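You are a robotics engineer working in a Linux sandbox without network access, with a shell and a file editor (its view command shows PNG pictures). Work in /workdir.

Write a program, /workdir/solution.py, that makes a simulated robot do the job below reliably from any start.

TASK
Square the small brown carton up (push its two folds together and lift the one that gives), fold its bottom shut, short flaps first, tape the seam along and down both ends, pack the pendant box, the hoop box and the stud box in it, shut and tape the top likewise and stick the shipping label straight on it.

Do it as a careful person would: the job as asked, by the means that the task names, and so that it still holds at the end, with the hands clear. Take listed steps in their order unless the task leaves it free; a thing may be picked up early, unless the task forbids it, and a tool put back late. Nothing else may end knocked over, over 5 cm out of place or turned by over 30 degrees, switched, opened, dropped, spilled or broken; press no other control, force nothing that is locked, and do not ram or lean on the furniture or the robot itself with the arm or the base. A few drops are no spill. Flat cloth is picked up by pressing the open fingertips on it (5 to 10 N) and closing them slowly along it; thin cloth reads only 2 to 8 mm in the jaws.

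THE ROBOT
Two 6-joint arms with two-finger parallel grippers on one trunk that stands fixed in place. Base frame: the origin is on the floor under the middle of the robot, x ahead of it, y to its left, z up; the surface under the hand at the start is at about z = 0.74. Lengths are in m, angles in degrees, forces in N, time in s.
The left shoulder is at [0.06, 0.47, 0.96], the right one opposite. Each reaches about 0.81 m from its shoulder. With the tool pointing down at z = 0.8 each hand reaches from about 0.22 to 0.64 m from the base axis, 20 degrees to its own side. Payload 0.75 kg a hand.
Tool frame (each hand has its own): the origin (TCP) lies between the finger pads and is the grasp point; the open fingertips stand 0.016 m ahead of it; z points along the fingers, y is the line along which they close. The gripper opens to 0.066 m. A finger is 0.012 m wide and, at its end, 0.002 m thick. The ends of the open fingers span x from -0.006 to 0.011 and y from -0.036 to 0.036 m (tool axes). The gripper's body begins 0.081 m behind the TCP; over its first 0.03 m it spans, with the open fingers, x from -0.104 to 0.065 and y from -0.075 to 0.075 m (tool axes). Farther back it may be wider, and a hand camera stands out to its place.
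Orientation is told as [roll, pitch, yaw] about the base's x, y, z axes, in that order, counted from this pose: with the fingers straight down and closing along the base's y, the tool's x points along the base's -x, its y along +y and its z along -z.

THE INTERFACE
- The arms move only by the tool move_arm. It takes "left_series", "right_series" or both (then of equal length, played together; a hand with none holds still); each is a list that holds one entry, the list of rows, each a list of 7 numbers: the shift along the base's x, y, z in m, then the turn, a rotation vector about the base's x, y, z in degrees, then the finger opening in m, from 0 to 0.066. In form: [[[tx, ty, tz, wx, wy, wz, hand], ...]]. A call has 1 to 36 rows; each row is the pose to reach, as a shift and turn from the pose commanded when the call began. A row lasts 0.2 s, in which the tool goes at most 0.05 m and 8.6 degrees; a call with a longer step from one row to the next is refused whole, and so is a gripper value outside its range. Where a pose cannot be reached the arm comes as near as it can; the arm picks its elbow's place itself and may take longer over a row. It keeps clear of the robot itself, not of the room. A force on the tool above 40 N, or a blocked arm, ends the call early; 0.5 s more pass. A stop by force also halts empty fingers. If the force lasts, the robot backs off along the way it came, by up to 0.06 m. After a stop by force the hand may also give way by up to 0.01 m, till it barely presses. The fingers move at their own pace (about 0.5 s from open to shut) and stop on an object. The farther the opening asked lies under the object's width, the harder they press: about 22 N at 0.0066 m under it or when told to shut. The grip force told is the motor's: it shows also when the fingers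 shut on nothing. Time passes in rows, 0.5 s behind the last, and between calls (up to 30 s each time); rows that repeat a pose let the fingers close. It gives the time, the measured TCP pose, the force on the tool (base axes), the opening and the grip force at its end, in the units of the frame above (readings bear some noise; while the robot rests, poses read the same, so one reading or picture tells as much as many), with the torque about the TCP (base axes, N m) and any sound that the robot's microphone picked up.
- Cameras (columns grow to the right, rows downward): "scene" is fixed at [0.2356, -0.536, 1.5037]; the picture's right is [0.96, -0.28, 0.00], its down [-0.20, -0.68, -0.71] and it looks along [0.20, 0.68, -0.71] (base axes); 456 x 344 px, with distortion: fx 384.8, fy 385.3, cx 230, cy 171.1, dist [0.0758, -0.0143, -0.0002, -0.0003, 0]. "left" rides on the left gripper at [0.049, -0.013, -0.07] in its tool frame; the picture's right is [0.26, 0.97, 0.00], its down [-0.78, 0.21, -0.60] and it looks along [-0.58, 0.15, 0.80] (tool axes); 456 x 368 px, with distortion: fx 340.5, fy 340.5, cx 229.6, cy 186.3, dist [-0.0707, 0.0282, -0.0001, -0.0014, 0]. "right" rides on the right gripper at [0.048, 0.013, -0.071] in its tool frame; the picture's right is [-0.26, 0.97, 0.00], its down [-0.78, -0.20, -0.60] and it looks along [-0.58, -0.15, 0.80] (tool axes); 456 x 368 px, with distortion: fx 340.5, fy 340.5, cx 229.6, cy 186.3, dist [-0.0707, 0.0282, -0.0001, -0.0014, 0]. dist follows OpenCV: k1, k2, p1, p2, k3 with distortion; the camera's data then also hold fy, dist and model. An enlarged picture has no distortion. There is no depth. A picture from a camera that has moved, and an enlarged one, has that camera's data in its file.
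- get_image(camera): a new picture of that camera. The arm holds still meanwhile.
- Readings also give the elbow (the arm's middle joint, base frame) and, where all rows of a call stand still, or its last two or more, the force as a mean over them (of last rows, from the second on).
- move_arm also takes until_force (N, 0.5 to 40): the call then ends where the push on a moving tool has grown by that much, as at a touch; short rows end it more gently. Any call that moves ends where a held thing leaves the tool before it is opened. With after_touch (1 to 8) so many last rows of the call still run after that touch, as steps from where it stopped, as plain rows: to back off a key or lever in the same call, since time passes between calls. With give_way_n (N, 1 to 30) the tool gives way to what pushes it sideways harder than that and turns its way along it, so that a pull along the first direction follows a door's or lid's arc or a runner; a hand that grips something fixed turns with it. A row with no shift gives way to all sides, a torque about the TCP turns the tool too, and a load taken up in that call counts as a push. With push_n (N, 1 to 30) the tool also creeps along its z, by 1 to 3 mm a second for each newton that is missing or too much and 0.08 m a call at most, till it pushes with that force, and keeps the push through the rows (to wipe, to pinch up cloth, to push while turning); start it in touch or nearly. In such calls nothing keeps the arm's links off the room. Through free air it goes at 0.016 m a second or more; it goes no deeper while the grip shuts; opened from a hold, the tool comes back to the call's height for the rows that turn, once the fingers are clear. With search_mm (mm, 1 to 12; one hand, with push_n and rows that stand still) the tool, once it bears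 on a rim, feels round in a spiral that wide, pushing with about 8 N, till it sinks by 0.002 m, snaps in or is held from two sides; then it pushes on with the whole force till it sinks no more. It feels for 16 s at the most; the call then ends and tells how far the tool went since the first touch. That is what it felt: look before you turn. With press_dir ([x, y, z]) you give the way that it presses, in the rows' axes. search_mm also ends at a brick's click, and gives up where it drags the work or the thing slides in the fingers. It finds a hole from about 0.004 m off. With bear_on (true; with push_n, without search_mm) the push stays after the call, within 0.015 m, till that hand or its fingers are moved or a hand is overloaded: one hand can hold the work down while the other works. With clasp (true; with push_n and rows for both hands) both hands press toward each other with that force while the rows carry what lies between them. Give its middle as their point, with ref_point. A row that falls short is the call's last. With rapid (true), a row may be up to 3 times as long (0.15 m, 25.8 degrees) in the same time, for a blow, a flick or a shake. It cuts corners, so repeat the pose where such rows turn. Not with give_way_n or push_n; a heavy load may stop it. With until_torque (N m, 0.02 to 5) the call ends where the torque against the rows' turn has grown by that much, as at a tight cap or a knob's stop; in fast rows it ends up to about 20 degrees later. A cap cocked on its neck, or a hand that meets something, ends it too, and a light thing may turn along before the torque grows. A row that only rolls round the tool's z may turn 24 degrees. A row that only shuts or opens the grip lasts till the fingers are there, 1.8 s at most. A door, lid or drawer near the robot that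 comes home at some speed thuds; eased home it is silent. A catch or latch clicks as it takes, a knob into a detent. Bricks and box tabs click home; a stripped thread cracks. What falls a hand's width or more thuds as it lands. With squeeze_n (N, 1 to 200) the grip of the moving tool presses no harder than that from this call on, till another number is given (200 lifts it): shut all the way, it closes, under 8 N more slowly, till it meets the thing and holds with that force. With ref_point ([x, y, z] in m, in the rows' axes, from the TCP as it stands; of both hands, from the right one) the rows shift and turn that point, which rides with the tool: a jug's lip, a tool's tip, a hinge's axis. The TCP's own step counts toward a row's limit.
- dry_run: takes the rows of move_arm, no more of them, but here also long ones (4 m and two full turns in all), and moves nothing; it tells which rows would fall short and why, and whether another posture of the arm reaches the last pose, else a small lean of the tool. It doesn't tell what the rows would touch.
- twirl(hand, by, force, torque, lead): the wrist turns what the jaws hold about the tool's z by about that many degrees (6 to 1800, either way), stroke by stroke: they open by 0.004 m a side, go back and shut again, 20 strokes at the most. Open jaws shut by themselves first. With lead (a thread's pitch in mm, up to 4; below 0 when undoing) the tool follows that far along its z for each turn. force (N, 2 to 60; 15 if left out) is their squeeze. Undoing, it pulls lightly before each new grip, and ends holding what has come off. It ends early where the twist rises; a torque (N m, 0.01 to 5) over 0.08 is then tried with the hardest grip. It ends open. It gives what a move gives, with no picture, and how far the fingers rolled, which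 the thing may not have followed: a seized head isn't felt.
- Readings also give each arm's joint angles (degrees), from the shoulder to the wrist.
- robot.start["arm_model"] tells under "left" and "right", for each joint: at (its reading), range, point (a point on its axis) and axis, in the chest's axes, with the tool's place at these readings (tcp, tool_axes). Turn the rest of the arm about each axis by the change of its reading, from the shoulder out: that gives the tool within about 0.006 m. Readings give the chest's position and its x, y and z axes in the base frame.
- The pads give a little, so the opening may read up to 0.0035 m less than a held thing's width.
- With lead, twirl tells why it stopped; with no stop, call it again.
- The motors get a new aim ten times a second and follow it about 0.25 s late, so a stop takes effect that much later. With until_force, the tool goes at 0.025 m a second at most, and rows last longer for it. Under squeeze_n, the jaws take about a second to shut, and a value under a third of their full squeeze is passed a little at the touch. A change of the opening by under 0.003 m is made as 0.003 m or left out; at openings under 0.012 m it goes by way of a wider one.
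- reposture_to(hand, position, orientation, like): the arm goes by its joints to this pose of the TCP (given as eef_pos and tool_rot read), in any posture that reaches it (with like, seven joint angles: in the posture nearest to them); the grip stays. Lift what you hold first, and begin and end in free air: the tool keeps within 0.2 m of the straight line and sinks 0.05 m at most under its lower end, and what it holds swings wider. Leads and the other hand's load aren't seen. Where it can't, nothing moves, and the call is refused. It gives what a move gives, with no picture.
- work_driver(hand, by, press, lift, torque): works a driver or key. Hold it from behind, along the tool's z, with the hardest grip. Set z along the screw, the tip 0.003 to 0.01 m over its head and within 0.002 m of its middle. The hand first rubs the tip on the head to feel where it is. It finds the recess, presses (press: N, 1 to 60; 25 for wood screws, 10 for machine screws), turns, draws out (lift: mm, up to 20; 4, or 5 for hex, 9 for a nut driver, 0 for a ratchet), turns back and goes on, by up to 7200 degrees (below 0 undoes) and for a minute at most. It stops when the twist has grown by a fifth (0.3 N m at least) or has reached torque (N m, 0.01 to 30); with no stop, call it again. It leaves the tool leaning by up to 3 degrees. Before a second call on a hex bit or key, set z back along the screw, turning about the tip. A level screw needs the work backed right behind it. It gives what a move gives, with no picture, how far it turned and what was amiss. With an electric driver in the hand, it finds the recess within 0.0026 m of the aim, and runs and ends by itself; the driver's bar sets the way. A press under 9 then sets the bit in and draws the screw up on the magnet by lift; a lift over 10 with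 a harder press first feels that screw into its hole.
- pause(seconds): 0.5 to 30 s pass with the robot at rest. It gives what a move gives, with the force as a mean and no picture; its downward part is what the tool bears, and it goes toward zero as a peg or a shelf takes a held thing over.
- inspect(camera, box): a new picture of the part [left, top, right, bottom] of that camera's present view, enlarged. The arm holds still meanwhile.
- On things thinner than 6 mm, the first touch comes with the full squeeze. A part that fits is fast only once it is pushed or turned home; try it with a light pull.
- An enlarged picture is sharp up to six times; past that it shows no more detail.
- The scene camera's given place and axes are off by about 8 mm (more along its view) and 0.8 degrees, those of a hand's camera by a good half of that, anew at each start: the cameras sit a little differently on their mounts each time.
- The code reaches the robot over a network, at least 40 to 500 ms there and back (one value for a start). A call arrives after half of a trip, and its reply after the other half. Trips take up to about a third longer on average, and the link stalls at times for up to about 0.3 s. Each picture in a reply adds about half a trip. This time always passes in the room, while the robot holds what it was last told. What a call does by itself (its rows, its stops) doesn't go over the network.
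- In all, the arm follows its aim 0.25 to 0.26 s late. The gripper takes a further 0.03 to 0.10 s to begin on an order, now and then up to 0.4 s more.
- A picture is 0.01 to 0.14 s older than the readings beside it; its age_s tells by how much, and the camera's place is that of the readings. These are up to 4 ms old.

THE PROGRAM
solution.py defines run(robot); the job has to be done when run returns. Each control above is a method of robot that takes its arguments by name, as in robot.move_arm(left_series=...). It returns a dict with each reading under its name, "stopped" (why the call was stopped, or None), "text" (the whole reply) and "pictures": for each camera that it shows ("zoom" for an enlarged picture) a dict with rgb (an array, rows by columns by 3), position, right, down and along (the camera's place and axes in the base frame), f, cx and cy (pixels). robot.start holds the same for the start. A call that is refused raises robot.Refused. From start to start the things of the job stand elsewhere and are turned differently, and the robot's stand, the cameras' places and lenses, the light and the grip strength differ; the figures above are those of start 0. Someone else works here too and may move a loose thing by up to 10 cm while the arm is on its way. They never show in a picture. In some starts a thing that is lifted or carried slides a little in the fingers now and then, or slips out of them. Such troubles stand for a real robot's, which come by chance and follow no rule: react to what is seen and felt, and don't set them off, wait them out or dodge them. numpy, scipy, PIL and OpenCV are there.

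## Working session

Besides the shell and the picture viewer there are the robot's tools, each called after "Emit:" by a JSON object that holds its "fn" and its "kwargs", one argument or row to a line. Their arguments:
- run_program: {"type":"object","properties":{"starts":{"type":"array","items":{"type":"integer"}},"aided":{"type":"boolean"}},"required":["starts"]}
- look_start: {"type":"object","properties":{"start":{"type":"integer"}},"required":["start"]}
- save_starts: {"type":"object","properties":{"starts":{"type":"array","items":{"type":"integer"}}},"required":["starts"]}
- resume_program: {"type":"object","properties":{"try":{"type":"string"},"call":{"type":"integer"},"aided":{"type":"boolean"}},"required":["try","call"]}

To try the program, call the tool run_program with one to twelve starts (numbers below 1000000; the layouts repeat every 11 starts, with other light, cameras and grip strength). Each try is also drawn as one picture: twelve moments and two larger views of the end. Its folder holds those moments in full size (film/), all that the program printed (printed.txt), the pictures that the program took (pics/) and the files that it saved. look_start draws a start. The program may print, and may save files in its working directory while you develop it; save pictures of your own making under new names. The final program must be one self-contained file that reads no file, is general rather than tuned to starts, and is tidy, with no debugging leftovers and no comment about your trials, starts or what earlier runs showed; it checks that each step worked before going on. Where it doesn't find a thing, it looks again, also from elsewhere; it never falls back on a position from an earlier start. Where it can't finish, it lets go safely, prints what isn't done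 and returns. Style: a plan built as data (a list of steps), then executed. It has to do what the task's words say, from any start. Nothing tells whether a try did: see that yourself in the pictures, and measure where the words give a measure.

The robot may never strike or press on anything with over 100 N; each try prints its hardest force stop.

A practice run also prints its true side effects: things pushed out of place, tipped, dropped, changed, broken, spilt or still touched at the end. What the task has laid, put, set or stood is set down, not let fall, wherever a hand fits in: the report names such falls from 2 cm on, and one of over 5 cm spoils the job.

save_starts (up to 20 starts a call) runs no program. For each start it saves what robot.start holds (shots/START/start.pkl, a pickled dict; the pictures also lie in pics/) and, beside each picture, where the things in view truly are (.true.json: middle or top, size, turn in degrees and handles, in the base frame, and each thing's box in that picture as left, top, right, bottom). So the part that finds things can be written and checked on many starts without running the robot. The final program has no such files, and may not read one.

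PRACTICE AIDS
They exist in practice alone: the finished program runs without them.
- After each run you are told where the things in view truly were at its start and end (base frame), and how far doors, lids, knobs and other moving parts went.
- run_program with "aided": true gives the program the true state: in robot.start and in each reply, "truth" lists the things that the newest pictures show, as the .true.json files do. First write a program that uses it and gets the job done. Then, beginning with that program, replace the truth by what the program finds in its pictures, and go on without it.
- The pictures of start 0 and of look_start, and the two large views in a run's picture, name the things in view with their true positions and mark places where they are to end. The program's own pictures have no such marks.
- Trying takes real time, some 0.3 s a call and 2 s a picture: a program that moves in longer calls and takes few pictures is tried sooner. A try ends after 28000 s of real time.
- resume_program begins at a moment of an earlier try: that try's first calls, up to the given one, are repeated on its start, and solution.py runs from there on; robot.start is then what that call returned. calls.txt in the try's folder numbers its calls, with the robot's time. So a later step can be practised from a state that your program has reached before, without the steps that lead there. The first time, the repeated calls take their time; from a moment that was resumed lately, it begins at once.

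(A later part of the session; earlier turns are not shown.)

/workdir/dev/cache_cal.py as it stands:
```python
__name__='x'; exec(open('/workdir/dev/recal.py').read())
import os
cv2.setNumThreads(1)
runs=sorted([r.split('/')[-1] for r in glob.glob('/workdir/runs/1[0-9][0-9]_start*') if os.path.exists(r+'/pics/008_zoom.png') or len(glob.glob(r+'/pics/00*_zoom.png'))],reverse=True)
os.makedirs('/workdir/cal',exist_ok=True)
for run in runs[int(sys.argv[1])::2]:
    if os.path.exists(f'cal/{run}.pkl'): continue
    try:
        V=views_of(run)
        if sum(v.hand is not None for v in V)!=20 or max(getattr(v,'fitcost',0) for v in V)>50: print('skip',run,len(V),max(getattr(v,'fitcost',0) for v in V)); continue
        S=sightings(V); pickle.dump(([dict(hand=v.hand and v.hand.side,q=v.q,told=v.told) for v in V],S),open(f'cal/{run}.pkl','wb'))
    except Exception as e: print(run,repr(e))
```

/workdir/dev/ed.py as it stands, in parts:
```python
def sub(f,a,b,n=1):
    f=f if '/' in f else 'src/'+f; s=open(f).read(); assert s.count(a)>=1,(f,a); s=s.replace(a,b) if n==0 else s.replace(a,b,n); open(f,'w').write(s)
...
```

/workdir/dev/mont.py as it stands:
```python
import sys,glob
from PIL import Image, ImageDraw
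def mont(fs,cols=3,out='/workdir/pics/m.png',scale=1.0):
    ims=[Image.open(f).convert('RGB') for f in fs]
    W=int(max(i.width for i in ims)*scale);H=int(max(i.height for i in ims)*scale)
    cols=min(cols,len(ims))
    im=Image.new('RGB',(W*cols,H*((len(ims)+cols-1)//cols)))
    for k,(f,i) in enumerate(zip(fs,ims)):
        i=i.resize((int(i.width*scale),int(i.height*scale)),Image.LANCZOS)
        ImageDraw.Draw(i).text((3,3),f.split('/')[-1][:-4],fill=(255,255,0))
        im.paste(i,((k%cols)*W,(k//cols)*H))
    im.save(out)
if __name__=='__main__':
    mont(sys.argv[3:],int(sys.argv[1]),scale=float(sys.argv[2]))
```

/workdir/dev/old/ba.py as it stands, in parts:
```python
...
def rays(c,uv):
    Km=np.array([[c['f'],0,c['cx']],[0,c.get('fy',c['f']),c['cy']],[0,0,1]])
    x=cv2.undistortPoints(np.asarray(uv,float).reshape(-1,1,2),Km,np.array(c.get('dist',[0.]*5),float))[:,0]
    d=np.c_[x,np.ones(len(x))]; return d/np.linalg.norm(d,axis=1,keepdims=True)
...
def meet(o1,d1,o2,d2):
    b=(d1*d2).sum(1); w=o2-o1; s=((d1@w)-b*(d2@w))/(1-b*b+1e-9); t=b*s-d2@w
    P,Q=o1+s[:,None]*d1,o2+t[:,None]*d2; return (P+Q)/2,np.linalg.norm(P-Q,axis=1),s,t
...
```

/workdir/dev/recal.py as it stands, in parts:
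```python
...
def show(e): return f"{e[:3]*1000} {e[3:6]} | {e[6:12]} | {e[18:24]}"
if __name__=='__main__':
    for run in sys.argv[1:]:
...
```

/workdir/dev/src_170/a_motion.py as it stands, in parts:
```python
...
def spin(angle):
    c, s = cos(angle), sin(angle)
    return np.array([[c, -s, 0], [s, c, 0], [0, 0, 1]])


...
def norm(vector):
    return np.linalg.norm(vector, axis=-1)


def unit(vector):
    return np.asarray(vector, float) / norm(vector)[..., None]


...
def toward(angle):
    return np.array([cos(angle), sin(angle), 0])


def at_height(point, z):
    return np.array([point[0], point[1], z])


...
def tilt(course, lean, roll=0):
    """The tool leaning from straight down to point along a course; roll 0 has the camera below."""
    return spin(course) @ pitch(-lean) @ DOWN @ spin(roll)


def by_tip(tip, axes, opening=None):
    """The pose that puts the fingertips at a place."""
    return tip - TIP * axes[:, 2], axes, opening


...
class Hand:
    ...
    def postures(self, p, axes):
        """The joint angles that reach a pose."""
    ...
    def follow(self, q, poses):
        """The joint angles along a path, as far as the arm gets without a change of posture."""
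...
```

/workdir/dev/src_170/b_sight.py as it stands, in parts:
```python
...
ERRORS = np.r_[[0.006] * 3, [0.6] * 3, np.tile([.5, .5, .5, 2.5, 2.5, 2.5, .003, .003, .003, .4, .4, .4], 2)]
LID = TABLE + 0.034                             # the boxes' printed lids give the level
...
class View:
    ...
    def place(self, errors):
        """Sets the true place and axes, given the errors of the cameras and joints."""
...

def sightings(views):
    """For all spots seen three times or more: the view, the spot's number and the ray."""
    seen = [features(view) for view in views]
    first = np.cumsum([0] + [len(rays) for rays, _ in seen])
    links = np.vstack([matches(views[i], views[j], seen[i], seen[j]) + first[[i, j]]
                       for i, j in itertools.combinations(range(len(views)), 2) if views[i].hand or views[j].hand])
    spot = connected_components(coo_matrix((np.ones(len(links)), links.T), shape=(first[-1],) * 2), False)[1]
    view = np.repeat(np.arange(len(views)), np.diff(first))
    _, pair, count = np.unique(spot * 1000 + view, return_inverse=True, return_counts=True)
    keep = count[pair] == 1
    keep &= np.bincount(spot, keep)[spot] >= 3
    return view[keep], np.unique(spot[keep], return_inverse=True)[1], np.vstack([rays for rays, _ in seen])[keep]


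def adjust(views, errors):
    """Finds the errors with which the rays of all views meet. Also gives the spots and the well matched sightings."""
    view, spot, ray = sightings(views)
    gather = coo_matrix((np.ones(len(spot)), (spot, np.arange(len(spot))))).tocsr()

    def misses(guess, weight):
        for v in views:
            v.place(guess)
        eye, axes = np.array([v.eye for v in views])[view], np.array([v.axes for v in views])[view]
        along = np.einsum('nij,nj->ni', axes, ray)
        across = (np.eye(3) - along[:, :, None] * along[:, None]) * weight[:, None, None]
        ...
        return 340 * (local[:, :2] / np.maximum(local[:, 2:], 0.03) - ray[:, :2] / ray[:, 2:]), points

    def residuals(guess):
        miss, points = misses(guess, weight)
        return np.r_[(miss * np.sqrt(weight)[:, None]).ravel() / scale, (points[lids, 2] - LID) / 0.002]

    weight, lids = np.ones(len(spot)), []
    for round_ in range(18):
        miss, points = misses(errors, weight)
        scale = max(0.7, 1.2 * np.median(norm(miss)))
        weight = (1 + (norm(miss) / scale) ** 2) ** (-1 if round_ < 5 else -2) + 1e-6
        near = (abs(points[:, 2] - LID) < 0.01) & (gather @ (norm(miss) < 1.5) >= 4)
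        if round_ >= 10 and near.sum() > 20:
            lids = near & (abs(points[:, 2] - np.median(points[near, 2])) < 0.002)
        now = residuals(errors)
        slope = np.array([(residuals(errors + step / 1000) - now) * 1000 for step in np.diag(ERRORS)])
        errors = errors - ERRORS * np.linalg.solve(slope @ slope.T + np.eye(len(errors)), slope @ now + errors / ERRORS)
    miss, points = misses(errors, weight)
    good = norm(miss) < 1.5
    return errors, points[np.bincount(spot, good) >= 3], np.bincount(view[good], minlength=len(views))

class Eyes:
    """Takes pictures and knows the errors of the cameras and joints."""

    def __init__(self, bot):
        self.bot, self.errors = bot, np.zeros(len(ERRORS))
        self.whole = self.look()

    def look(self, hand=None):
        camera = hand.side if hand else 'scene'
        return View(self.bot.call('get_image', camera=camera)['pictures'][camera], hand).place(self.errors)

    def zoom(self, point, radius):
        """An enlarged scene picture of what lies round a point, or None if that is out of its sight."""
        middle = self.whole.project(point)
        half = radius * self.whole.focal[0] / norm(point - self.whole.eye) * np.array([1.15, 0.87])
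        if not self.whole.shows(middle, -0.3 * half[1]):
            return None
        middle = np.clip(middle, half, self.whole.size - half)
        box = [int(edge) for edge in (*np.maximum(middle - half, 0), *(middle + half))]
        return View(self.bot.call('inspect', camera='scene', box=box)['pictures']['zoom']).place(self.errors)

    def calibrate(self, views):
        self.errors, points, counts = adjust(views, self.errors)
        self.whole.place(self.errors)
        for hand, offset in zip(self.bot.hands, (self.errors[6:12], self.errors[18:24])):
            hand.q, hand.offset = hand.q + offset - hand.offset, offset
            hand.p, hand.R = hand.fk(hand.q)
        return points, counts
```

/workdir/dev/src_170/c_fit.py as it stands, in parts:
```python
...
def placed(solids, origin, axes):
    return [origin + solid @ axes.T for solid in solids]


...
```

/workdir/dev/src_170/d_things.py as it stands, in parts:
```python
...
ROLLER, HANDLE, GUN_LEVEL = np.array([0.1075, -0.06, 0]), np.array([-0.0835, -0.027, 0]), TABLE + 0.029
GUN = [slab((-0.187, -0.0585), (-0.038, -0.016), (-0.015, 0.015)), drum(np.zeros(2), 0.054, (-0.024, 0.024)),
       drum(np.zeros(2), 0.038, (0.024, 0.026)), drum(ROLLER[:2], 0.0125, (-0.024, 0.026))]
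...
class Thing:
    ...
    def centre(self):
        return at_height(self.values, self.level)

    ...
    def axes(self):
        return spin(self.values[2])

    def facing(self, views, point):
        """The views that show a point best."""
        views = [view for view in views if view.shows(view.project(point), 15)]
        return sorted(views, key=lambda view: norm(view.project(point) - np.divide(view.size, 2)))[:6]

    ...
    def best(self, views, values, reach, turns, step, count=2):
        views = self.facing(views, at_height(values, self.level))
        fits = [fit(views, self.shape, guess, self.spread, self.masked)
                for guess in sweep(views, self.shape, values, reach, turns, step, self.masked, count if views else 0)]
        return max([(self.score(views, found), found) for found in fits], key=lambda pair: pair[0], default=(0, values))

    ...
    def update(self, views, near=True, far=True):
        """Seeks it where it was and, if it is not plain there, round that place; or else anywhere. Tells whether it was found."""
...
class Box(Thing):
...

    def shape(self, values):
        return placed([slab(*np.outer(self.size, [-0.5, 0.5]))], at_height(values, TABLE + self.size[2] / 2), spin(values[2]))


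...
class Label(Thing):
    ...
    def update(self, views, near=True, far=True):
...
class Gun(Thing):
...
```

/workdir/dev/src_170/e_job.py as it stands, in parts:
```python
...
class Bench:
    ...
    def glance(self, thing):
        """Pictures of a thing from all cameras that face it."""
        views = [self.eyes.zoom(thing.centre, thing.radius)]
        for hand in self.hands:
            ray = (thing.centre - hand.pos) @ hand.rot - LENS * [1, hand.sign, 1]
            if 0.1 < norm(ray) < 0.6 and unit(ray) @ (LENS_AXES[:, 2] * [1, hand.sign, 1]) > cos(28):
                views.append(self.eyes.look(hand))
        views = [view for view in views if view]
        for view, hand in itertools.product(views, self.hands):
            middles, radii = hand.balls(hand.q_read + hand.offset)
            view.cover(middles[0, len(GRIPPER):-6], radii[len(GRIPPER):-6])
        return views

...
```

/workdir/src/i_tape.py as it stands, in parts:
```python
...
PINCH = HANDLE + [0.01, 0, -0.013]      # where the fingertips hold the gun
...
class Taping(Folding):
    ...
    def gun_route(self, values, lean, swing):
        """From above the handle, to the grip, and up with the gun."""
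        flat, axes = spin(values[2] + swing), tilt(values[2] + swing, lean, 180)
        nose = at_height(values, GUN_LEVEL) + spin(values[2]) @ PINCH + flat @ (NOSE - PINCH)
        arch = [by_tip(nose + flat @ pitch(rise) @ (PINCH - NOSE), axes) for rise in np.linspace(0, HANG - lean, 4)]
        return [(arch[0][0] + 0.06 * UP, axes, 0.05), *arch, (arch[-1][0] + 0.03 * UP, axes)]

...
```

```bash
cd /workdir && cat > /tmp/e.py <<'EOF'
exec(open('dev/ed.py').read())
sub('src/b_sight.py','''    """For all spots seen three times or more: the view, the spot's number and the ray."""''','''    """For all spots seen three times or more, twice of them by a hand: the view, the spot's number and the ray."""''')
sub('src/b_sight.py','''    keep &= np.bincount(spot, keep)[spot] >= 3
''','''    by_hand = np.array([v.hand is not None for v in views])[view]
    keep &= ((np.bincount(spot, keep) >= 3) & (np.bincount(spot, keep & by_hand) >= 2))[spot]
''')
sub('src/b_sight.py','''    """Finds the errors with which the rays of all views meet. Also gives the spots and the well matched sightings."""
''','''    """Finds the errors with which the rays of all views meet. Rays that meet close to a camera are falsely matched."""
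''')
sub('src/b_sight.py','''        return np.r_[(miss * np.sqrt(weight)[:, None]).ravel() / scale, (points[lids, 2] - LID) / 0.002]

    weight, lids = np.ones(len(spot)), []
    for round_ in range(18):
        miss, points = misses(errors, weight)
        scale = max(0.7, 1.2 * np.median(norm(miss)))
        weight = (1 + (norm(miss) / scale) ** 2) ** (-1 if round_ < 5 else -2) + 1e-6
        near = (abs(points[:, 2] - LID) < 0.01) & (gather @ (norm(miss) < 1.5) >= 4)
        if round_ >= 10 and near.sum() > 20:
            lids = near & (abs(points[:, 2] - np.median(points[near, 2])) < 0.002)
        now = residuals(errors)
''','''        return np.r_[(miss * np.sqrt(weight)[:, None])[sound[spot]].ravel() / scale, (points[lids, 2] - LID) / 0.002]

    weight, lids = np.ones(len(spot)), []
    eyes, nearest = np.array([v.told[0] for v in views])[view], np.array([0.1 if v.hand else 0.45 for v in views])[view]
    for round_ in range(18):
        miss = misses(errors, weight)[0]
        scale = max(0.7, 1.2 * np.median(norm(miss)))
        weight = (1 + (norm(miss) / scale) ** 2) ** (-1 if round_ < 5 else -2) + 1e-6
        miss, points = misses(errors, weight)
        sound = gather @ (norm(points[spot] - eyes) < nearest) == 0
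        near = (abs(points[:, 2] - LID) < 0.01) & (gather @ (norm(miss) < 1.5) >= 4)
        if round_ >= 10 and near.sum() > 20:
            lids = near & (abs(points[:, 2] - np.median(points[near, 2])) < 0.002)
        now = residuals(errors)
''')
sub('src/b_sight.py','''    miss, points = misses(errors, weight)
    good = norm(miss) < 1.5
    return errors, points[np.bincount(spot, good) >= 3], np.bincount(view[good], minlength=len(views))
''','''        TRACE.append(errors)
    for v in views:
        v.place(errors)
    return errors
''')
sub('src/b_sight.py','''        self.errors, points, counts = adjust(views, self.errors)
''','''        self.errors = adjust(views, self.errors)
''')
sub('src/b_sight.py','''            hand.p, hand.R = hand.fk(hand.q)
        return points, counts
''','''            hand.p, hand.R = hand.fk(hand.q)
''')
EOF
python3 /tmp/e.py; grep -n "calibrate(" src/*.py dev/*.py | grep -v "built_\|solution_"; cat > dev/allcal.py <<'EOF'
__name__='x'; exec(open('/workdir/dev/recal.py').read()); __name__='__main__'
from multiprocessing import Pool
TRACE=[]
def load(f):
    D,S=pickle.load(open(f,'rb')); V=[]
    for d in D:
        v=object.__new__(View); v.hand=d['hand'] and HANDS[d['hand']]; v.q=d['q']; v.told=d['told']; V.append(v)
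    view,spot,ray=S; bh=np.array([v.hand is not None for v in V])[view]; keep=(np.bincount(spot,bh)>=2)[spot]
    return V,(view[keep],np.unique(spot[keep],return_inverse=True)[1],ray[keep])
def one(f):
    V,S=load(f); globals()['sightings']=lambda views:S; TRACE.clear()
    e=adjust(V,np.zeros(len(ERRORS))); return f[4:-4],e,norm(np.diff(TRACE[-5:],axis=0)/ERRORS).max() if TRACE else 0,np.bincount(S[0],minlength=len(V))
def scene_pts(name,e):
    V,_=load(f'cal/{name}.pkl'); v=V[0]; P=np.array([[.42,.15,.8],[.4,.55,.79],[.35,-.2,.78],[.6,0,.81]]); eye,ax=v.told; rays=(P-eye)@ax; v.place(e); r=rays@v.axes.T
    return v.eye+r*((P[:,2]-v.eye[2])/r[:,2])[:,None]
def repeat(R):
    by={}
    for n,e,*_ in R: by.setdefault(n.split('_')[1],[]).append(scene_pts(n,e))
    d=np.array([norm(a-b) for v in by.values() for a,b in itertools.combinations(v,2)])*1000; print('repeat',len(d),'median',np.median(d,0),'max',d.max(0))
if len(sys.argv)>1:
    with Pool(2) as p: R=p.map(one,sorted(glob.glob('cal/'+(sys.argv[2] if len(sys.argv)>2 else '*')+'.pkl')))
    pickle.dump(R,open(f'/tmp/cal_{sys.argv[1]}.pkl','wb')); O={r[0]:r[1] for r in pickle.load(open('/tmp/cal_old.pkl','rb'))}
    R.sort(key=lambda r:-norm(r[1][:6]/ERRORS[:6]))
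    for n,e,k,c in R[:6]: print(n,'%.1f %.1f'%(norm(e[:6]/ERRORS[:6]),norm(e[6:]/ERRORS[6:])),(e[:3]*1000).round(),e[3:6].round(1),'%.2f'%k,c[:len(c)-20])
    print('unsteady',[(r[0],round(r[2],2)) for r in sorted(R,key=lambda r:-r[2])[:6]])
    D=[(n,(norm(scene_pts(n,e)-scene_pts(n,O[n]))*1000).round(1),abs((e-O[n])[6:]/ERRORS[6:]).max().round(2)) for n,e,*_ in R]
    for d in sorted(D,key=lambda d:-d[1].max())[:8]: print('  changed',*d)
    print('median change',np.median([d[1] for d in D],0)); repeat(list(O.items())); repeat(R)
EOF
export OMP_NUM_THREADS=1 OPENBLAS_NUM_THREADS=1; time python3 dev/allcal.py new
```

```text
src/b_sight.py:207:    def calibrate(self, views):
src/e_job.py:70:        self.eyes.calibrate(views)
dev/leaf.py:658:    def calibrate(self, views):
dev/leaf.py:1136:        self.eyes.calibrate(views)
147_start1046 3.4 4.5 [-11. -14.   3.] [ 0.2  0.5 -0.7] 0.01 [96 28  0 38]
147_start1044 3.4 3.7 [-9. -3.  7.] [-0.5 -0.   1.6] 0.01 [53 62  0 36]
157_start1019 3.1 5.4 [ 6. -2. -9.] [-1.2  0.2 -0.9] 0.02 [50 50  0 57]
173_start1087 3.0 4.5 [ -5. -10.  11.] [-0.5 -0.   0.7] 0.01 [53 26  0  6]
141_start1032 2.8 4.1 [-12.  -1.   8.] [ 0.6  0.5 -0.5] 0.03 [76 25  0 25]
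151_start1052 2.7 3.4 [  7.   5. -12.] [ 0.2  0.1 -0.6] 0.03 [57 39  0 38]
unsteady [('162_start1079', np.float64(0.74)), ('155_start1069', np.float64(0.09)), ('154_start1064', np.float64(0.07)), ('162_start1076', np.float64(0.07)), ('162_start1078', np.float64(0.07)), ('157_start1071', np.float64(0.07))]
  changed 170_start1088 [ 5.8 42.3  4.9  3. ] 0.46
  changed 151_start10 [1.5 1.7 2.9 1.6] 0.09
  changed 141_start1030 [0.9 2.7 1.2 0.6] 0.15
  changed 170_start1090 [0.4 1.9 0.2 0.3] 0.02
  changed 152_start1054 [0.4 1.8 0.5 0.2] 0.07
  changed 155_start1069 [0.7 1.7 1.4 1. ] 0.25
  changed 170_start1087 [0.2 1.5 0.5 0.3] 0.02
  changed 156_start1075 [0.3 0.9 0.2 0.1] 0.03
median change [0.1 0.2 0.  0. ]
repeat 32 median [0.68 1.34 0.56 0.67] max [ 6.14 44.36  5.08  3.79]
repeat 32 median [0.56 1.35 0.51 0.72] max [2.23 6.12 2.83 1.83]
real	1m9.965s
user	2m7.103s
sys	0m0.282s
```

```bash
cd /workdir && cat > /tmp/t.py <<'EOF'
import sys; sys.argv=sys.argv[:1]
exec(open('/workdir/dev/allcal.py').read())
src=open('src/b_sight.py').read(); a=src.index('def adjust'); b=src.index('class Eyes')
code=src[a:b].replace("        TRACE.append(errors)","        TRACE.append(errors); lev=(slope**2).sum(0)[:2*sound[spot].sum()].reshape(-1,2).sum(1); j=lev.argmax(); s=spot[sound[spot]][j]; print(round_,'%.2f'%scale,(errors[:6]/ERRORS[:6]).round(1),(errors[6:]/ERRORS[6:]).round(1)[[0,1,2,12,13,14]],len(points)-sound.sum(),np.sum(lids),'%.0f'%lev[j],points[s],view[spot==s])")
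exec(code)
one('cal/162_start1079.pkl')
EOF
python3 /tmp/t.py | sed 's/np.float64//g'
```

```text
0 12.14 [ 0.4 -0.1  0.1 -0.  -1.4 -0.3] [-0.9 -0.6  0.2  0.9  0.8 -0.3] 12 0.0 12 [0.41 0.04 0.98] [ 1  3 10 13]
1 1.88 [ 0.3 -0.5 -0.   0.2 -1.9 -0.2] [-1.4 -1.   0.7  1.1  1.  -0.6] 9 0.0 233 [ 0.36 -0.16  0.77] [ 9 11 19 20 23]
2 0.70 [ 0.3 -1.   0.7  0.2 -1.8  0. ] [-1.4 -1.1  0.8  1.2  1.  -0.6] 9 0.0 1976 [ 0.28 -0.03  0.77] [ 6 12 14 19 21 22]
3 0.70 [ 0.2 -1.1  0.9  0.2 -1.8  0. ] [-1.4 -1.2  0.9  1.2  1.  -0.6] 9 0.0 2206 [ 0.29 -0.01  0.77] [12 16 22]
4 0.70 [ 0.9 -1.4  2.1  0.3 -1.2  0. ] [-1.4 -1.1  0.9  1.2  1.  -0.6] 7 0.0 2213 [ 0.29 -0.01  0.77] [12 16 22]
5 0.70 [ 0.5 -1.   1.   0.2 -1.7 -0. ] [-1.4 -1.1  0.9  1.2  1.  -0.6] 7 0.0 1897 [ 0.29 -0.01  0.77] [12 16 22]
6 0.70 [ 0.4 -0.9  0.9  0.2 -1.7 -0. ] [-1.5 -1.1  0.9  1.2  1.  -0.6] 7 0.0 1901 [ 0.29 -0.01  0.77] [12 16 22]
7 0.70 [ 0.3 -0.8  0.8  0.2 -1.8 -0. ] [-1.5 -1.1  0.9  1.2  1.  -0.6] 7 0.0 1881 [ 0.29 -0.01  0.77] [12 16 22]
8 0.70 [ 0.3 -0.8  0.8  0.2 -1.8 -0.1] [-1.5 -1.1  0.9  1.2  1.  -0.6] 7 0.0 1862 [ 0.29 -0.01  0.77] [12 16 22]
9 0.70 [ 0.3 -0.7  0.8  0.1 -1.8 -0.1] [-1.5 -1.1  0.9  1.2  1.  -0.6] 7 0.0 1851 [ 0.29 -0.01  0.77] [12 16 22]
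10 0.70 [ 0.4 -0.7  0.8  0.2 -1.8 -0.1] [-1.5 -1.3  0.9  1.2  0.8 -0.6] 7 72 1882 [ 0.37 -0.14  0.77] [ 4  6  9 10 11 12 14 16 18 20 23]
11 0.70 [ 0.4 -0.7  0.9  0.2 -1.8 -0.1] [-1.5 -1.3  0.9  1.2  0.8 -0.6] 7 72 1964 [ 0.29 -0.01  0.77] [12 16 22]
12 0.70 [ 0.4 -0.7  0.9  0.2 -1.8 -0.1] [-1.5 -1.3  0.9  1.2  0.8 -0.6] 7 72 1961 [ 0.29 -0.01  0.77] [12 16 22]
13 0.70 [ 0.8 -1.3  0.1  0.5 -1.9  0.1] [-1.5 -1.3  0.9  1.2  0.8 -0.6] 7 72 1956 [ 0.29 -0.01  0.77] [12 16 22]
14 0.70 [ 0.5 -1.   0.7  0.3 -1.8 -0. ] [-1.5 -1.3  0.9  1.2  0.8 -0.6] 7 72 1970 [ 0.29 -0.01  0.77] [12 16 22]
15 0.70 [ 0.4 -1.   0.8  0.3 -1.8 -0. ] [-1.5 -1.3  0.9  1.2  0.8 -0.6] 7 72 1968 [ 0.29 -0.01  0.77] [12 16 22]
16 0.70 [ 0.4 -0.9  0.8  0.2 -1.8 -0. ] [-1.5 -1.3  0.9  1.1  0.8 -0.6] 7 72 1967 [ 0.29 -0.01  0.77] [12 16 22]
17 0.70 [ 0.4 -0.9  0.8  0.2 -1.8 -0. ] [-1.5 -1.3  0.9  1.1  0.8 -0.6] 7 72 1966 [ 0.29 -0.01  0.77] [12 16 22]
```

```bash
cd /workdir && sed -i '/TRACE.append(errors)/d' src/b_sight.py; cat src/g_erect.py; cat src/j_pack.py; cat runs/170_start1089/printed.txt runs/170_start1087/printed.txt
```

```text
# ---------------------------------------------------------------- squaring the carton up

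NEAR_SPOT, FAR_SPOT = 0.03 * X, 0.2 * X     # where the flat carton is pressed to slide it, and to swing it round
TWIST = 2.4                                 # the fingertips turn it by so many radians for each metre that it slides


class Erecting(Bench):
    fold_level = 0.0055     # at which the fingertips meet the right fold between its two layers

    @property
    def squared(self):
        return self.blank.values[3] > 72

    def slide_route(self, spot, start, goal):
        """Places (x, y and yaw) by way of which a spot of the flat carton slides, so that it passes the other things.
        The carton tends to trail behind that spot."""
        outline = np.array([(x, y, 0) for x in np.linspace(-0.104, 0.254, 10) for y in np.linspace(-0.122, 0.122, 7)]) - spot
        lever = spot[0] - HALF_WIDE
        blocks = [block for name, block in self.bot.blocks.items() if name not in ('table', 'stand', 'carton')]

        def score(corners):
            path, legs = np.linspace(corners[:-1], corners[1:], 6)[1:].reshape(-1, 3), np.diff(corners, axis=0)
            points = np.array([at_height(place, TABLE) + outline @ spin(place[2]).T for place in path])
            room = np.min([block.distance(points) for block in blocks], (0, 2))
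            yaws = corners[1:, 2] - legs[:, 2] / 2
            trailing = (legs[:, 1] * cos(yaws) - legs[:, 0] * sin(yaws)) * lever / (lever ** 2 + 0.113 ** 2)
            amiss = np.r_[0.012 - room, self.edge + 0.06 - points[..., 0].mean(1), 0.275 - path[:, 0],
                          norm(path[:, :2] - self.left.shoulder[:2]) - 0.58,
                          abs(np.radians(legs[:, 2]) - trailing) / TWIST - norm(legs[:, :2])]
            return -amiss.clip(0).sum() - norm(legs * [1, 1, 0.002]).sum() / 20

        chance, best = np.random.default_rng(0), np.linspace(start, goal, 5)
        result = score(best)
        for _ in range(1200):
            trial = best.copy()
            trial[chance.integers(1, 4)] += chance.normal(0, 1, 3) * [0.03, 0.03, 8] * chance.choice([0.2, 1, 2])
            result, best = max((result, best), (score(trial), trial), key=lambda pair: pair[0])
        return best[1:]

    def slide_blank(self):
        """Draws the flat carton to where both hands reach its folds."""
        blank = self.blank
        place = np.array([min(np.clip(self.edge + 0.115, 0.31, 0.35), self.label.tip[0] - 0.135), 0.01, -90])
        for slack in (1, 1, 1.2, 1.4, 1.6, 2):
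            askew = wrap(blank.values[2] - place[2])
            spot = NEAR_SPOT if abs(askew) < 50 else FAR_SPOT
            start = np.r_[(blank.centre + blank.axes @ spot)[:2], place[2] + askew]
            if self.squared or np.all(abs(start - place) < slack * np.array([0.012, 0.014, 5])):
                return
            self.drag(blank, [self.left], spot, TABLE + 0.01, self.slide_route(spot, start, place) - start)
            self.peer(self.left, blank.centre + 0.05 * blank.axes[:, 0])
            self.find(blank)
        raise Failed('the flat carton does not slide into place')

    def touch_table(self, hand, tip, axes):
        poses = [by_tip(at_height(tip, TABLE + z), axes, 0) for z in (0.08, 0.03, 0.014)]
        self.bot.travel(hand, poses, ['table', 'carton'])
        self.bot.fly(hand, poses[1])
        self.bot.go(hand, poses[2], step=0.008)
        if not self.bot.touch(hand, -UP, 0.036):
            raise Failed(f'the {hand.side} hand does not feel the table')

    def feel(self, hand, direction, height):
        """Steps along at one height till the hand is held back."""
        for _ in range(14):
            self.bot.shift(hand, 0.005 * direction + 0.7 * (height - hand.pos[2]) * UP)
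            if -hand.lag @ direction > 0.005:
                return
        raise Failed('the folds of the carton are not where they were seen')

    def span(self):
        """How far the fingertips of the two hands are apart."""
        return norm(np.subtract(*[hand.pos + TIP * hand.rot[:, 2] for hand in self.hands]))

    def lift_fold(self):
        """Pushes the folds together and lifts the right one, which gives; the two folds then come nearer to each other.
        Too high, the fingertips slip over the fold; too low, they lift the carton flat. Another attempt makes up for either."""
        bot, left, right, blank = self.bot, self.left, self.right, self.blank
        yaw, u = blank.values[2], blank.axes[:, 0]
        if self.squared:
            return
        self.touch_table(left, blank.centre - 0.12 * u, tilt(yaw, 19, 180))
        if blank.values[3] > 14:
            return
        self.touch_table(right, blank.centre + 0.27 * u, tilt(yaw + 180, 15))
        height = right.pos[2] + self.fold_level
        self.fold_level = max(self.fold_level - 0.0015, 0.002)
        bot.go(right, (at_height(right.p, height),))
        self.feel(right, -u, height)
        hinge, flat = right.pos + TIP * right.R[:, 2] - 0.015 * u - arc(2, u, 2 * HALF_WIDE), self.span()

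        def at(rise):
            ease = np.clip((rise - 35) / 30, 0, 1) * (0.009 * u - 0.003 * UP)
            return by_tip(hinge + arc(rise, u, 2 * HALF_WIDE) + ease, tilt(yaw + 180, 15 + rise / 4))

        bot.go(right, *map(at, (10, 20, 30, 40)), step=0.01)
        if self.span() > flat - 0.007:
            self.fold_level += 0.003
            bot.go(right, *map(at, (30, 20, 10, 4)), (at(4)[0] + 0.04 * u,), step=0.02)
            raise Failed('the fold of the carton does not give')
        bot.go(right, *map(at, (50, 60, 70, 77)), step=0.01)
        bot.go(right, *map(at, range(70, 29, -10)), step=0.02)
        bot.fly(right, (right.p + 0.07 * u + 0.02 * UP,))
        blank.values = np.r_[blank.values[:2] - 0.015 * u[:2], yaw, 30]
        self.find(blank, ())
        if blank.values[3] < 14:
            raise Failed('the fold of the carton has not risen')

    def overbend(self):
        """Takes the raised fold between the spread fingers and bends it well past square, since it springs back."""
        bot, left, right, blank = self.bot, self.left, self.right, self.blank
        yaw, u = blank.values[2], blank.axes[:, 0]

        def at(rise, up=0.0, lean=20.0):
            axes = tilt(yaw + 180, lean, 90)
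            front = axes[:, 1] * -np.sign(axes[:, 1] @ u)
            return by_tip(hinge + arc(rise, u, 2 * HALF_WIDE) + up * UP - OPEN / 2 * front, axes, OPEN)

        if self.squared:
            return
        hinge, first = blank.hinge - 0.03 * u + 0.006 * UP, max(18, blank.values[3] - 16)
        start = at(first)
        above = start[0] + 0.03 * u + 0.07 * UP, *start[1:]
        if norm(right.p - above[0]) > 0.15:
            bot.travel(right, [above, start, at(90), at(143)], ['carton', 'table'])
        bot.fly(right, above, (start[0] + 0.04 * UP,))
        bot.go(right, start, step=0.012)
        self.feel(right, -u, start[0][2])
        hinge = hinge + right.p - start[0]
        bot.go(right, *[at(max(rise, first), 0.002) for rise in range(26, 51, 8)], step=0.01)
        heel = left.p + left.R @ [-0.006, 0, TIP]
        leaning = [tilt(yaw, lean, 180) for lean in (25, 31, 37)]
        bot.go(left, *[by_tip(heel + 0.006 * axes[:, 0], axes) for axes in leaning], swing=3)
        bot.go(right, at(60, 0.001), at(70, -0.002, 18), at(80, -0.006, 15), at(87, -0.011, 12), *[at(92, -0.015, 12)] * 8,
               step=0.01)
        bot.shift(left, 0.012 * UP - 0.02 * u, step=0.01)
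        bot.fly(left, (left.p - 0.1 * u + 0.04 * UP,), (left.p - 0.15 * u + 0.15 * UP,))
        bot.go(right, *[at(rise, np.interp(rise, [100, 125], [-0.014, 0]), np.interp(rise, [90, 110, 143], [12, 10, 22]))
                        for rise in (100, 110, 120, 130, 137, 143)], step=0.01)
        bot.go(right, *[at(rise, 0.004, 16) for rise in range(132, 91, -10)], step=0.01)
        bot.fly(right, (right.p + 0.04 * u + 0.06 * UP,), (right.p + 0.2 * u + 0.08 * UP,))
        blank.values = np.r_[blank.values[:2] - 0.04 * u[:2], yaw, 80]
        self.note(blank)
        self.find(blank)
        if not self.squared:
            raise Failed('the carton has sprung back')

    def see_blank(self):
        self.park()
        self.find(self.blank)


# ---------------------------------------------------------------- packing

FLOOR = 2 * CARD        # of the carton, over the table
PACK_LEAN = 22          # the hand leans so, since its body would else land on the far flap


class Packing(Boxes, Folding):
    def in_carton(self, u, z, bank=0.0, opening=None):
        """The pose inside the carton, with the hand banked so that its body keeps to the middle."""
        n = self.carton.axes[:, 1]
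        return at_height(self.on_carton(u, 0.028, 0), z), turn(-bank * n) @ tilt(heading(n), PACK_LEAN), opening

    def push_box(self, side):
        """Pushes the box beside the fingers against an end wall, by opening them."""
        bot, right, low = self.bot, self.right, LID + FLOOR + 0.003
        bot.fly(right, self.in_carton(0.018 * side, low + 0.034, 3 * side), step=0.008)
        bot.fly(right, self.in_carton(-0.02 * side, low + 0.034, -5 * side, 0.008), step=0.01)
        bot.settle({right: right.p})
        bot.go(right, self.in_carton(-0.022 * side, low, -5 * side), step=0.006)
        bot.go(right, self.in_carton(0, low, 0, OPEN), step=0.002)
        bot.track(right, [self.in_carton(0.01 * side, low, side)] * 2, 0.005, step=0.003)
        bot.go(right, self.in_carton(0, low, 0, 0.05), step=0.005)

    def pack(self, name, side):
        """Sets a box into the carton: at its right end (1), its left end (-1) or between them (0)."""
        bot, right, box, high = self.bot, self.right, self.boxes[name], self.carton.level + FLAP + 0.062

        def inside(z):
            return self.in_carton(0.026 * side, z, 6 * side)

        def route(hand, way):
            axes, grip = tilt(box.values[2] + way, PACK_LEAN), at_height(box.centre, LID) + 0.008 * toward(box.values[2] + way)
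            beside, facing, _ = self.in_carton(0.2, LID + 0.02)
            return [(grip + 0.095 * UP + 0.07 * axes[:, 0], axes, OPEN), (grip, axes), (at_height(grip, LID + 0.06), axes),
                    (at_height(beside, LID + 0.06), facing), (at_height(beside, high),), inside(high), inside(LID + FLOOR)]

        if name not in bot.blocks:
            return
        self.park(self.left)
        self.find(self.carton)
        poses = self.take_box(box, route, [(right, 0), (right, 180)], [*self.boxes, 'carton'])
        low = right.pos[2] + FLOOR + 0.002
        bot.fly(right, poses[2])
        right.taken = poses[:3], right.q
        bot.fly(right, *poses[3:6])
        for z in (high - 0.045, high - 0.075):
            bot.fly(right, inside(z), step=0.012)
        bot.track(right, [inside(low + up) for up in (0.06, 0.042, 0.015, 0)], 0.006, step=0.008)
        if not self.holds_box(right) or right.pos[2] > low + 0.012:
            raise Failed(f'the {name} does not get down into the carton')
        bot.grip(right, OPEN if side else 0.062)
        right.taken = None
        del bot.blocks[name]
        if side:
            self.push_box(side)
        bot.fly(right, self.in_carton(0, low + 0.04), step=0.008)
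        bot.fly(right, self.in_carton(0, high), step=0.02)
pack: stopped in row 4 (right hand): the force on the tool passed its limit at 50 N (the readings are from after the stop); the commanded pose is now the measured one
overbend: the right hand cannot reach [0.36 0.1  0.87]
hold_short_flaps: a short flap has got away from the fingers
```

```bash
cd /workdir && cat > /tmp/t.py <<'EOF'
import sys; sys.argv=sys.argv[:1]
__name__='x'; exec(open('/workdir/dev/recal.py').read())
h=HANDS['right']; h.limits=np.array([[-175.0, 175.0], [-104.0, 70.0], [2.0, 178.0], [-175.0, 175.0], [-105.0, 126.0], [-175.0, 175.0]])+[2,-2]
print(h.shoulder)
for more in (0,5):
  for x in (0.31,0.35,0.365):
    for yaw in (-96,-90,-84):
        u=toward(yaw); out=[]
        for y in np.arange(0,0.06,0.008):
            hinge=np.array([x,y,TABLE+.002])-0.03*u+0.1*u+0.006*UP-0.03*u+0.0*u
            def at(rise, up=0.0, lean=20.0):
                axes = tilt(yaw + 180, lean, 90); front = axes[:, 1] * -np.sign(axes[:, 1] @ u)
                return by_tip(hinge + arc(rise, u, 2 * HALF_WIDE) + up * UP - OPEN / 2 * front, axes, OPEN)
            P=[at(92,-.015,12)]+[at(rise, np.interp(rise, [100, 125], [-0.014, 0]), np.interp(rise, [90, 110, 143], [12, 10, 22+more])) for rise in (100, 110, 120, 130, 137, 143)]+[at(132,.004,16+more)]
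            qs=h.postures(*P[0][:2]); n=max(len(h.follow(q,P)) for q in qs); out.append(n)
        print(more,x,yaw,out,P[-2][0])
EOF
python3 /tmp/t.py; grep -n "== 4\|== 3\|== 5" runs/174_start1088/log.txt | head; grep -B2 -A3 "lift_fold',) done" runs/174_start1088/log.txt | cut -c1-150
```

```text
[ 0.06 -0.47  0.96]
0 0.31 -96 [8, 8, 8, 8, 8, 8, 8, 8] [0.31 0.1  0.84]
0 0.31 -90 [8, 8, 8, 8, 8, 8, 8, 8] [0.31 0.1  0.84]
0 0.31 -84 [8, 8, 8, 8, 8, 8, 8, 8] [0.31 0.1  0.84]
0 0.35 -96 [8, 8, 8, 8, 8, 8, 8, 8] [0.35 0.1  0.84]
0 0.35 -90 [8, 8, 8, 8, 8, 8, 8, 8] [0.35 0.1  0.84]
0 0.35 -84 [8, 8, 8, 8, 8, 8, 8, 8] [0.35 0.1  0.84]
0 0.365 -96 [8, 8, 8, 8, 8, 8, 8, 8] [0.37 0.1  0.84]
0 0.365 -90 [8, 8, 8, 8, 8, 8, 8, 8] [0.36 0.1  0.84]
0 0.365 -84 [8, 8, 8, 8, 8, 8, 8, 8] [0.36 0.1  0.84]
5 0.31 -96 [8, 8, 8, 8, 8, 8, 8, 8] [0.31 0.1  0.84]
5 0.31 -90 [8, 8, 8, 8, 8, 8, 8, 8] [0.31 0.1  0.84]
5 0.31 -84 [8, 8, 8, 8, 8, 8, 8, 8] [0.31 0.1  0.84]
5 0.35 -96 [8, 8, 8, 8, 8, 8, 8, 8] [0.35 0.1  0.84]
5 0.35 -90 [8, 8, 8, 8, 8, 8, 8, 8] [0.35 0.1  0.84]
5 0.35 -84 [8, 8, 8, 8, 8, 8, 8, 8] [0.35 0.1  0.84]
5 0.365 -96 [8, 8, 8, 8, 8, 8, 8, 8] [0.37 0.1  0.84]
5 0.365 -90 [8, 8, 8, 8, 8, 8, 8, 8] [0.36 0.1  0.84]
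5 0.365 -84 [8, 8, 8, 8, 8, 8, 8, 8] [0.36 0.1  0.84]
20:== 3 ('slide_blank',) done: call 181 t 275 rss 173
22:== 4 ('lift_fold',) done: call 214 t 321 rss 190
24:== 5 ('overbend',) done: call 235 t 363 rss 179
== 3 ('slide_blank',) done: call 181 t 275 rss 173
  f20 carton sr q0.63 [0.313 0.046] [-87, 27] err [-3, -3, 0, 2] 9s
== 4 ('lift_fold',) done: call 214 t 321 rss 190
  f21 carton s q0.63 [0.319 0.088] [-85, 80] err [-3, 1, 1, -1] 6s
== 5 ('overbend',) done: call 235 t 363 rss 179
  f22 carton s q0.65 [0.319 0.088] [-85, 80] err [-2, 1, 0, 0] 6s
```

```bash
cd /workdir && ls runs/170_start1089/pics | grep png | awk -F_ '$1>500 && $1<660' | tr '\n' ' '; python3 dev/mont.py 6 0.55 $(ls runs/170_start1089/pics/*.png | awk -F'[/_]' '$5>525 && $5<645'); cat src/f_boxes.py
```

```text
501_right.png 514_zoom.png 515_left.png 516_right.png 520_zoom.png 521_right.png 525_zoom.png 526_right.png 555_zoom.png 561_zoom.png 562_right.png 575_zoom.png 578_zoom.png 579_right.png 608_zoom.png 613_zoom.png 614_right.png 636_zoom.png 644_zoom.png 645_left.png 646_right.png 658_zoom.png 659_left.png 

# ---------------------------------------------------------------- the boxes

BOX_GRIP = LID - 0.002      # the TCP's height on a box


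class Boxes(Bench):
    def holds_box(self, hand):
        return BOX[1] - 0.008 < hand.width < BOX[1] + 0.005

    def grips_box(self, hand, pose):
        """Goes down round a box and shuts the fingers, unless one lands on the lid. Without the box it goes up again."""
        bot = self.bot
        bot.fly(hand, (pose[0] + 0.028 * UP,), step=0.02)
        bot.settle({hand: hand.p})
        bot.go(hand, pose, step=0.008)
        if hand.pos[2] < pose[0][2] + 0.008:
            bot.grip(hand, 0)
            if self.holds_box(hand):
                return True
            bot.grip(hand, OPEN)
        bot.fly(hand, (pose[0] + 0.08 * UP,))
        return False

    def lays_flat(self, box):
        """Looks whether a box has got onto its side, and if so rolls it back onto its bottom."""
        def route(hand, swing, way, lean):
            top, axes, back = tipped.centre, tilt(tipped.values[2] + way, lean), spin(swing) @ out
            edge, swung = at_height(top, TABLE) + BOX[2] / 2 * back, spin(swing) @ axes
            rolls = [turn(angle * np.cross(UP, back)) for angle in (0, 15, 30, 42)]
            rolling = [(edge + roll @ (top - edge), roll @ swung) for roll in rolls]
            return [(top + 0.06 * UP, axes, OPEN), (top, axes), (top + 0.015 * UP,), (None, swung), *rolling,
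                    (rolling[-1][0] + 0.05 * rolls[-1] @ UP,)]

        self.park()
        views = self.glance(box) + [view for aside in (0, 40, -40) for view in self.peers(box, self.hands, aside)]
        tipped = TippedBox(box.name)
        tipped.values = box.values
        box.update(views)
        if not tipped.update(views) or tipped.quality < box.quality:
            return False
        out = tipped.underside(views)
        options = list(itertools.product(self.hands[::-1], (0, 45, -45, 90, -90), (0, 180), (0, 15, -15, 28)))
        hand, (_, grip, *rolling, away) = self.approach(tipped, route, options, [*self.boxes, 'carton'])
        self.bot.go(hand, grip, step=0.008)
        self.bot.grip(hand, 0)
        self.bot.go(hand, *rolling, step=0.006, swing=4)
        box.values = np.r_[hand.pos[:2], heading(hand.rot[:, 1]) - 90]
        self.bot.grip(hand, 0.055)
        self.bot.go(hand, away, step=0.005)
        self.park(hand)
        self.find(box)
        return True

    def take_box(self, box, route, options, ignore):
        """Grips a box and gives the route. If that fails, the box is laid flat or drawn out into the open."""
        for attempt in range(4):
            try:
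                hand, poses = self.approach(box, route, options, ignore)
            except Failed:
                hand = None
            if hand and self.grips_box(hand, poses[1]):
                return poses
            if (attempt or not hand) and not self.lays_flat(box):
                way = np.array([self.lane[0], np.clip(box.values[1], -0.6, -0.1), LID]) - box.centre
                way[1] *= abs(way[0]) < 0.07
                self.drag(box, self.hands[::-1], np.zeros(3), LID, [way.clip(-0.07, 0.07)])
        raise Failed(f'the {box.name} does not get into the hand')

    def relay_spot(self, box):
        """A bare spot at which the left hand can leave a box for the right one."""
        def room(spot):
            blocks = [block for name, block in self.bot.blocks.items() if name not in ('table', box.name)]
            return min(0.065, *[block.distance(at_height(spot, TABLE)) for block in blocks])

        return max((np.array([self.edge + 0.12, y]) for y in np.arange(0, -0.17, -0.02)), key=room)

    def move_box(self, box, goal):
        """Carries a box low over the table and sets it down lengthwise to the robot's side."""
        def route(hand, way, lean, roll, end):
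            axes = tilt(box.values[2] + way, lean, roll)
            grip, low = at_height(box.centre, BOX_GRIP), BOX_GRIP + 0.019
            return [(grip + 0.08 * UP + 0.04 * axes[:, 0], axes, OPEN), (grip, axes), (at_height(grip, low), axes),
                    (at_height(via, low), tilt(end, lean, roll)), (at_height(stop, low),), (at_height(stop, BOX_GRIP),)]

        def options(hand):
            return [(hand, way, lean, roll, end) for lean in (0, 15, 28) for roll in (0, 180) for way in (0, 180)
                    for end in (90, -90)]

        ignore = (*self.boxes, 'label', 'carton')
        for _ in range(6):
            if norm(box.centre - at_height(goal, LID)) < 0.02 and abs(wrap(box.values[2] - 90, 180)) < 15:
                return
            beside = box.centre + np.outer([-0.055, 0.055], box.axes[:, 1])
            if self.bot.blocks['label'].distance(beside).min() < 0.005:
                self.drag(box, self.hands[::-1], np.zeros(3), LID, [-0.06 * self.label.axes[:, 0]])
                continue
            hand, via, stop = self.right, self.lane, goal
            if self.choose(route, options(hand), ignore) is None:
                self.park(self.right)
                hand, stop = self.left, self.relay_spot(box)
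                via = stop * [1, 0]
            poses = self.take_box(box, route, options(hand), ignore)
            try:
                height = hand.pos[2]
                self.bot.fly(hand, *poses[2:5], step=0.025)
                self.bot.go(hand, (at_height(hand.p, height + 0.001),), step=0.005)
                box.values = np.r_[stop, 90]
            except Failed:
                box.values = np.r_[hand.pos[:2], heading(hand.rot[:, 1]) - 90]
            self.bot.grip(hand, OPEN)
            self.bot.fly(hand, (hand.p + 0.08 * UP,))
            self.find(box)
            if hand is self.left:
                self.park(hand)
        raise Failed(f'the {box.name} does not get out of the way')

    def clear_boxes(self):
        """Lines the boxes up at the right, to make room for the carton."""
        for y, name in zip((-0.6, -0.49, -0.38), self.queue):
            self.move_box(self.boxes[name], np.array([self.lane[0], y]))
        self.park()
```

View /workdir/pics/m.png

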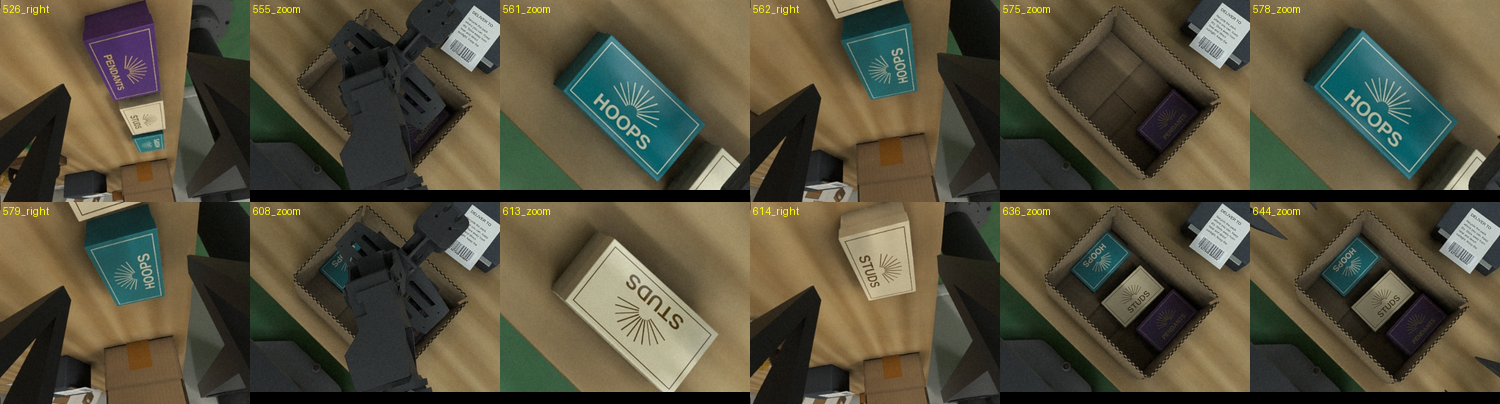

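```bash
cd /workdir && cat > /tmp/e.py <<'EOF'
exec(open('dev/ed.py').read())
sub('src/i_tape.py',"return [(arch[0][0] + 0.06 * UP, axes, 0.05), *arch","return [(arch[0][0] + 0.06 * UP, axes, 0.06), *arch")
sub('src/d_things.py','''    def facing(self, views, point):
        """The views that show a point best."""
''','''    @property
    def marks(self):
        """Points of which a camera has to face one, for its picture to be of use."""
        return self.centre[None]

    def facing(self, views, point):
        """The views that show a point best."""
''')
sub('src/d_things.py','''    def shape(self, values):
        return placed(GUN, at_height(values, GUN_LEVEL), spin(values[2]))
''','''    @property
    def marks(self):
        return np.array([self.centre, at_height(self.values, GUN_LEVEL) + self.axes @ HANDLE])

    def shape(self, values):
        return placed(GUN, at_height(values, GUN_LEVEL), spin(values[2]))

    def facing(self, views, point):
        """A camera close over the handle counts too, though it does not show the hub."""
        chosen = super().facing(views, point)
        return chosen + [view for view in views if view not in chosen and norm(view.eye - self.marks[1]) < 0.18]
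''')
sub('src/e_job.py','''            ray = (thing.centre - hand.pos) @ hand.rot - LENS * [1, hand.sign, 1]
            if 0.1 < norm(ray) < 0.6 and unit(ray) @ (LENS_AXES[:, 2] * [1, hand.sign, 1]) > cos(28):
''','''            rays = (thing.marks - hand.pos) @ hand.rot * [1, hand.sign, 1] - LENS
            if any(0.1 < norm(ray) < 0.6 and unit(ray) @ LENS_AXES[:, 2] > cos(28) for ray in rays):
''')
EOF
python3 /tmp/e.py; cat > /tmp/t.py <<'EOF'
import sys; sys.argv=sys.argv[:1]
__name__='x'; exec(open('/workdir/dev/recal.py').read())
def mk(d):
    v=object.__new__(View); v.__dict__.update(d); return v
rng=np.random.default_rng(0)
for s in (1086,1087,1088,1089,1090,1091):
    F=[pickle.load(open(f,'rb')) for f in sorted(glob.glob(f'runs/173_start{s}/find_*.pkl'))]; F=[d for d in F if d['cls']=='Gun']
    for f in glob.glob(f'runs/173_start{s}/hsd_*.pkl'):
        h=pickle.load(open(f,'rb')); ds=[d for d in F if np.allclose(d['found'],h['values']) and len(d['views'])<=1]
        sv=[mk(v) for v in ds[-1]['views']] if ds else []; out=[]
        pin=lambda v:at_height(v,0)+spin(v[2])@PINCH
        for V,off in ((sv,0),(sv+[mk(h['view'])],0),(sv+[mk(h['view'])],1),([mk(h['view'])],0),([mk(h['view'])],1)):
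            g=Gun('g'); g.values=h['true']+off*rng.uniform(-1,1,3)*[.015,.015,6]; ok=g.update(V)
            e=(pin(g.values)-pin(h['true']))@spin(h['true'][2])*1000; out.append(f"q{g.quality:.2f} {e[0]:3.0f} {e[1]:3.0f} {g.values[2]-h['true'][2]:3.0f}d")
        ray=(g.marks[1]-(h['pos']+.02*UP))@h['rot']-LENS
        print(s,len(sv),' | '.join(out),'%.3f %.0f'%(norm(ray),np.degrees(np.arccos(unit(ray)@LENS_AXES[:,2]))))
EOF
python3 /tmp/t.py
```

```text
1086 1 q0.73  -0  -2   0d | q0.66   0  -1   0d | q0.66   0  -1   0d | q0.15   0   0   0d | q0.15  10 -19   3d 0.152 13
1086 1 q0.73   0  -2   1d | q0.65   0  -1   0d | q0.67  -1  -1   0d | q0.16   0   0   0d | q0.04  16   1   2d 0.148 16
1087 1 q0.73  -0  -4   0d | q0.70  -1  -3  -1d | q0.69  -1  -3  -1d | q0.20   0   0   0d | q0.20   2  -3  -1d 0.149 10
1087 1 q0.76  -1  -6   1d | q0.65  -1  -3  -0d | q0.64  -1  -4  -0d | q0.27   0   0   0d | q0.27   5  -3  -5d 0.144 12
1088 1 q0.36   0   0   0d | q0.29   0   0   0d | q0.28  -5  17  -2d | q0.25   0   0   0d | q0.25   2  14  -0d 0.144 14
1088 1 q0.56  -0  -2   1d | q0.48  -0  -1   1d | q0.48  -0  -1   0d | q0.18   0   0   0d | q0.18  10 -19   3d 0.145 13
1088 1 q0.42   1  -3   2d | q0.36   0   0   0d | q0.36  -5  10   5d | q0.05   0   0   0d | q0.05  10  15  -3d 0.147 17
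1089 1 q0.68   1  -1   1d | q0.70   2  -0   1d | q0.69   2  -0   1d | q0.15   0   0   0d | q0.15 -12  20  -5d 0.156 13
1089 1 q0.69   1   0   1d | q0.71   1   0   1d | q0.70   1   0   1d | q0.15   0   0   0d | q0.12   8   4  -3d 0.152 13
1090 1 q0.17   0   0   0d | q0.16   0   0   0d | q0.16   3  15  -4d | q0.12   0   0   0d | q0.12  11  -9   4d 0.153 11
1090 1 q0.04   0   0   0d | q0.18   0   0   0d | q0.18  12 -20   4d | q0.17   0   0   0d | q0.17   5  10   3d 0.152 13
1091 1 q0.23   0   0   0d | q0.13   0   0   0d | q0.13  12  -3  -4d | q0.19   0   0   0d | q0.19  17   6   3d 0.147 17
1091 1 q0.22   0   0   0d | q0.16   0   0   0d | q0.16   1  12   1d | q0.13   0   0   0d | q0.13   0 -19   6d 0.153 10
```

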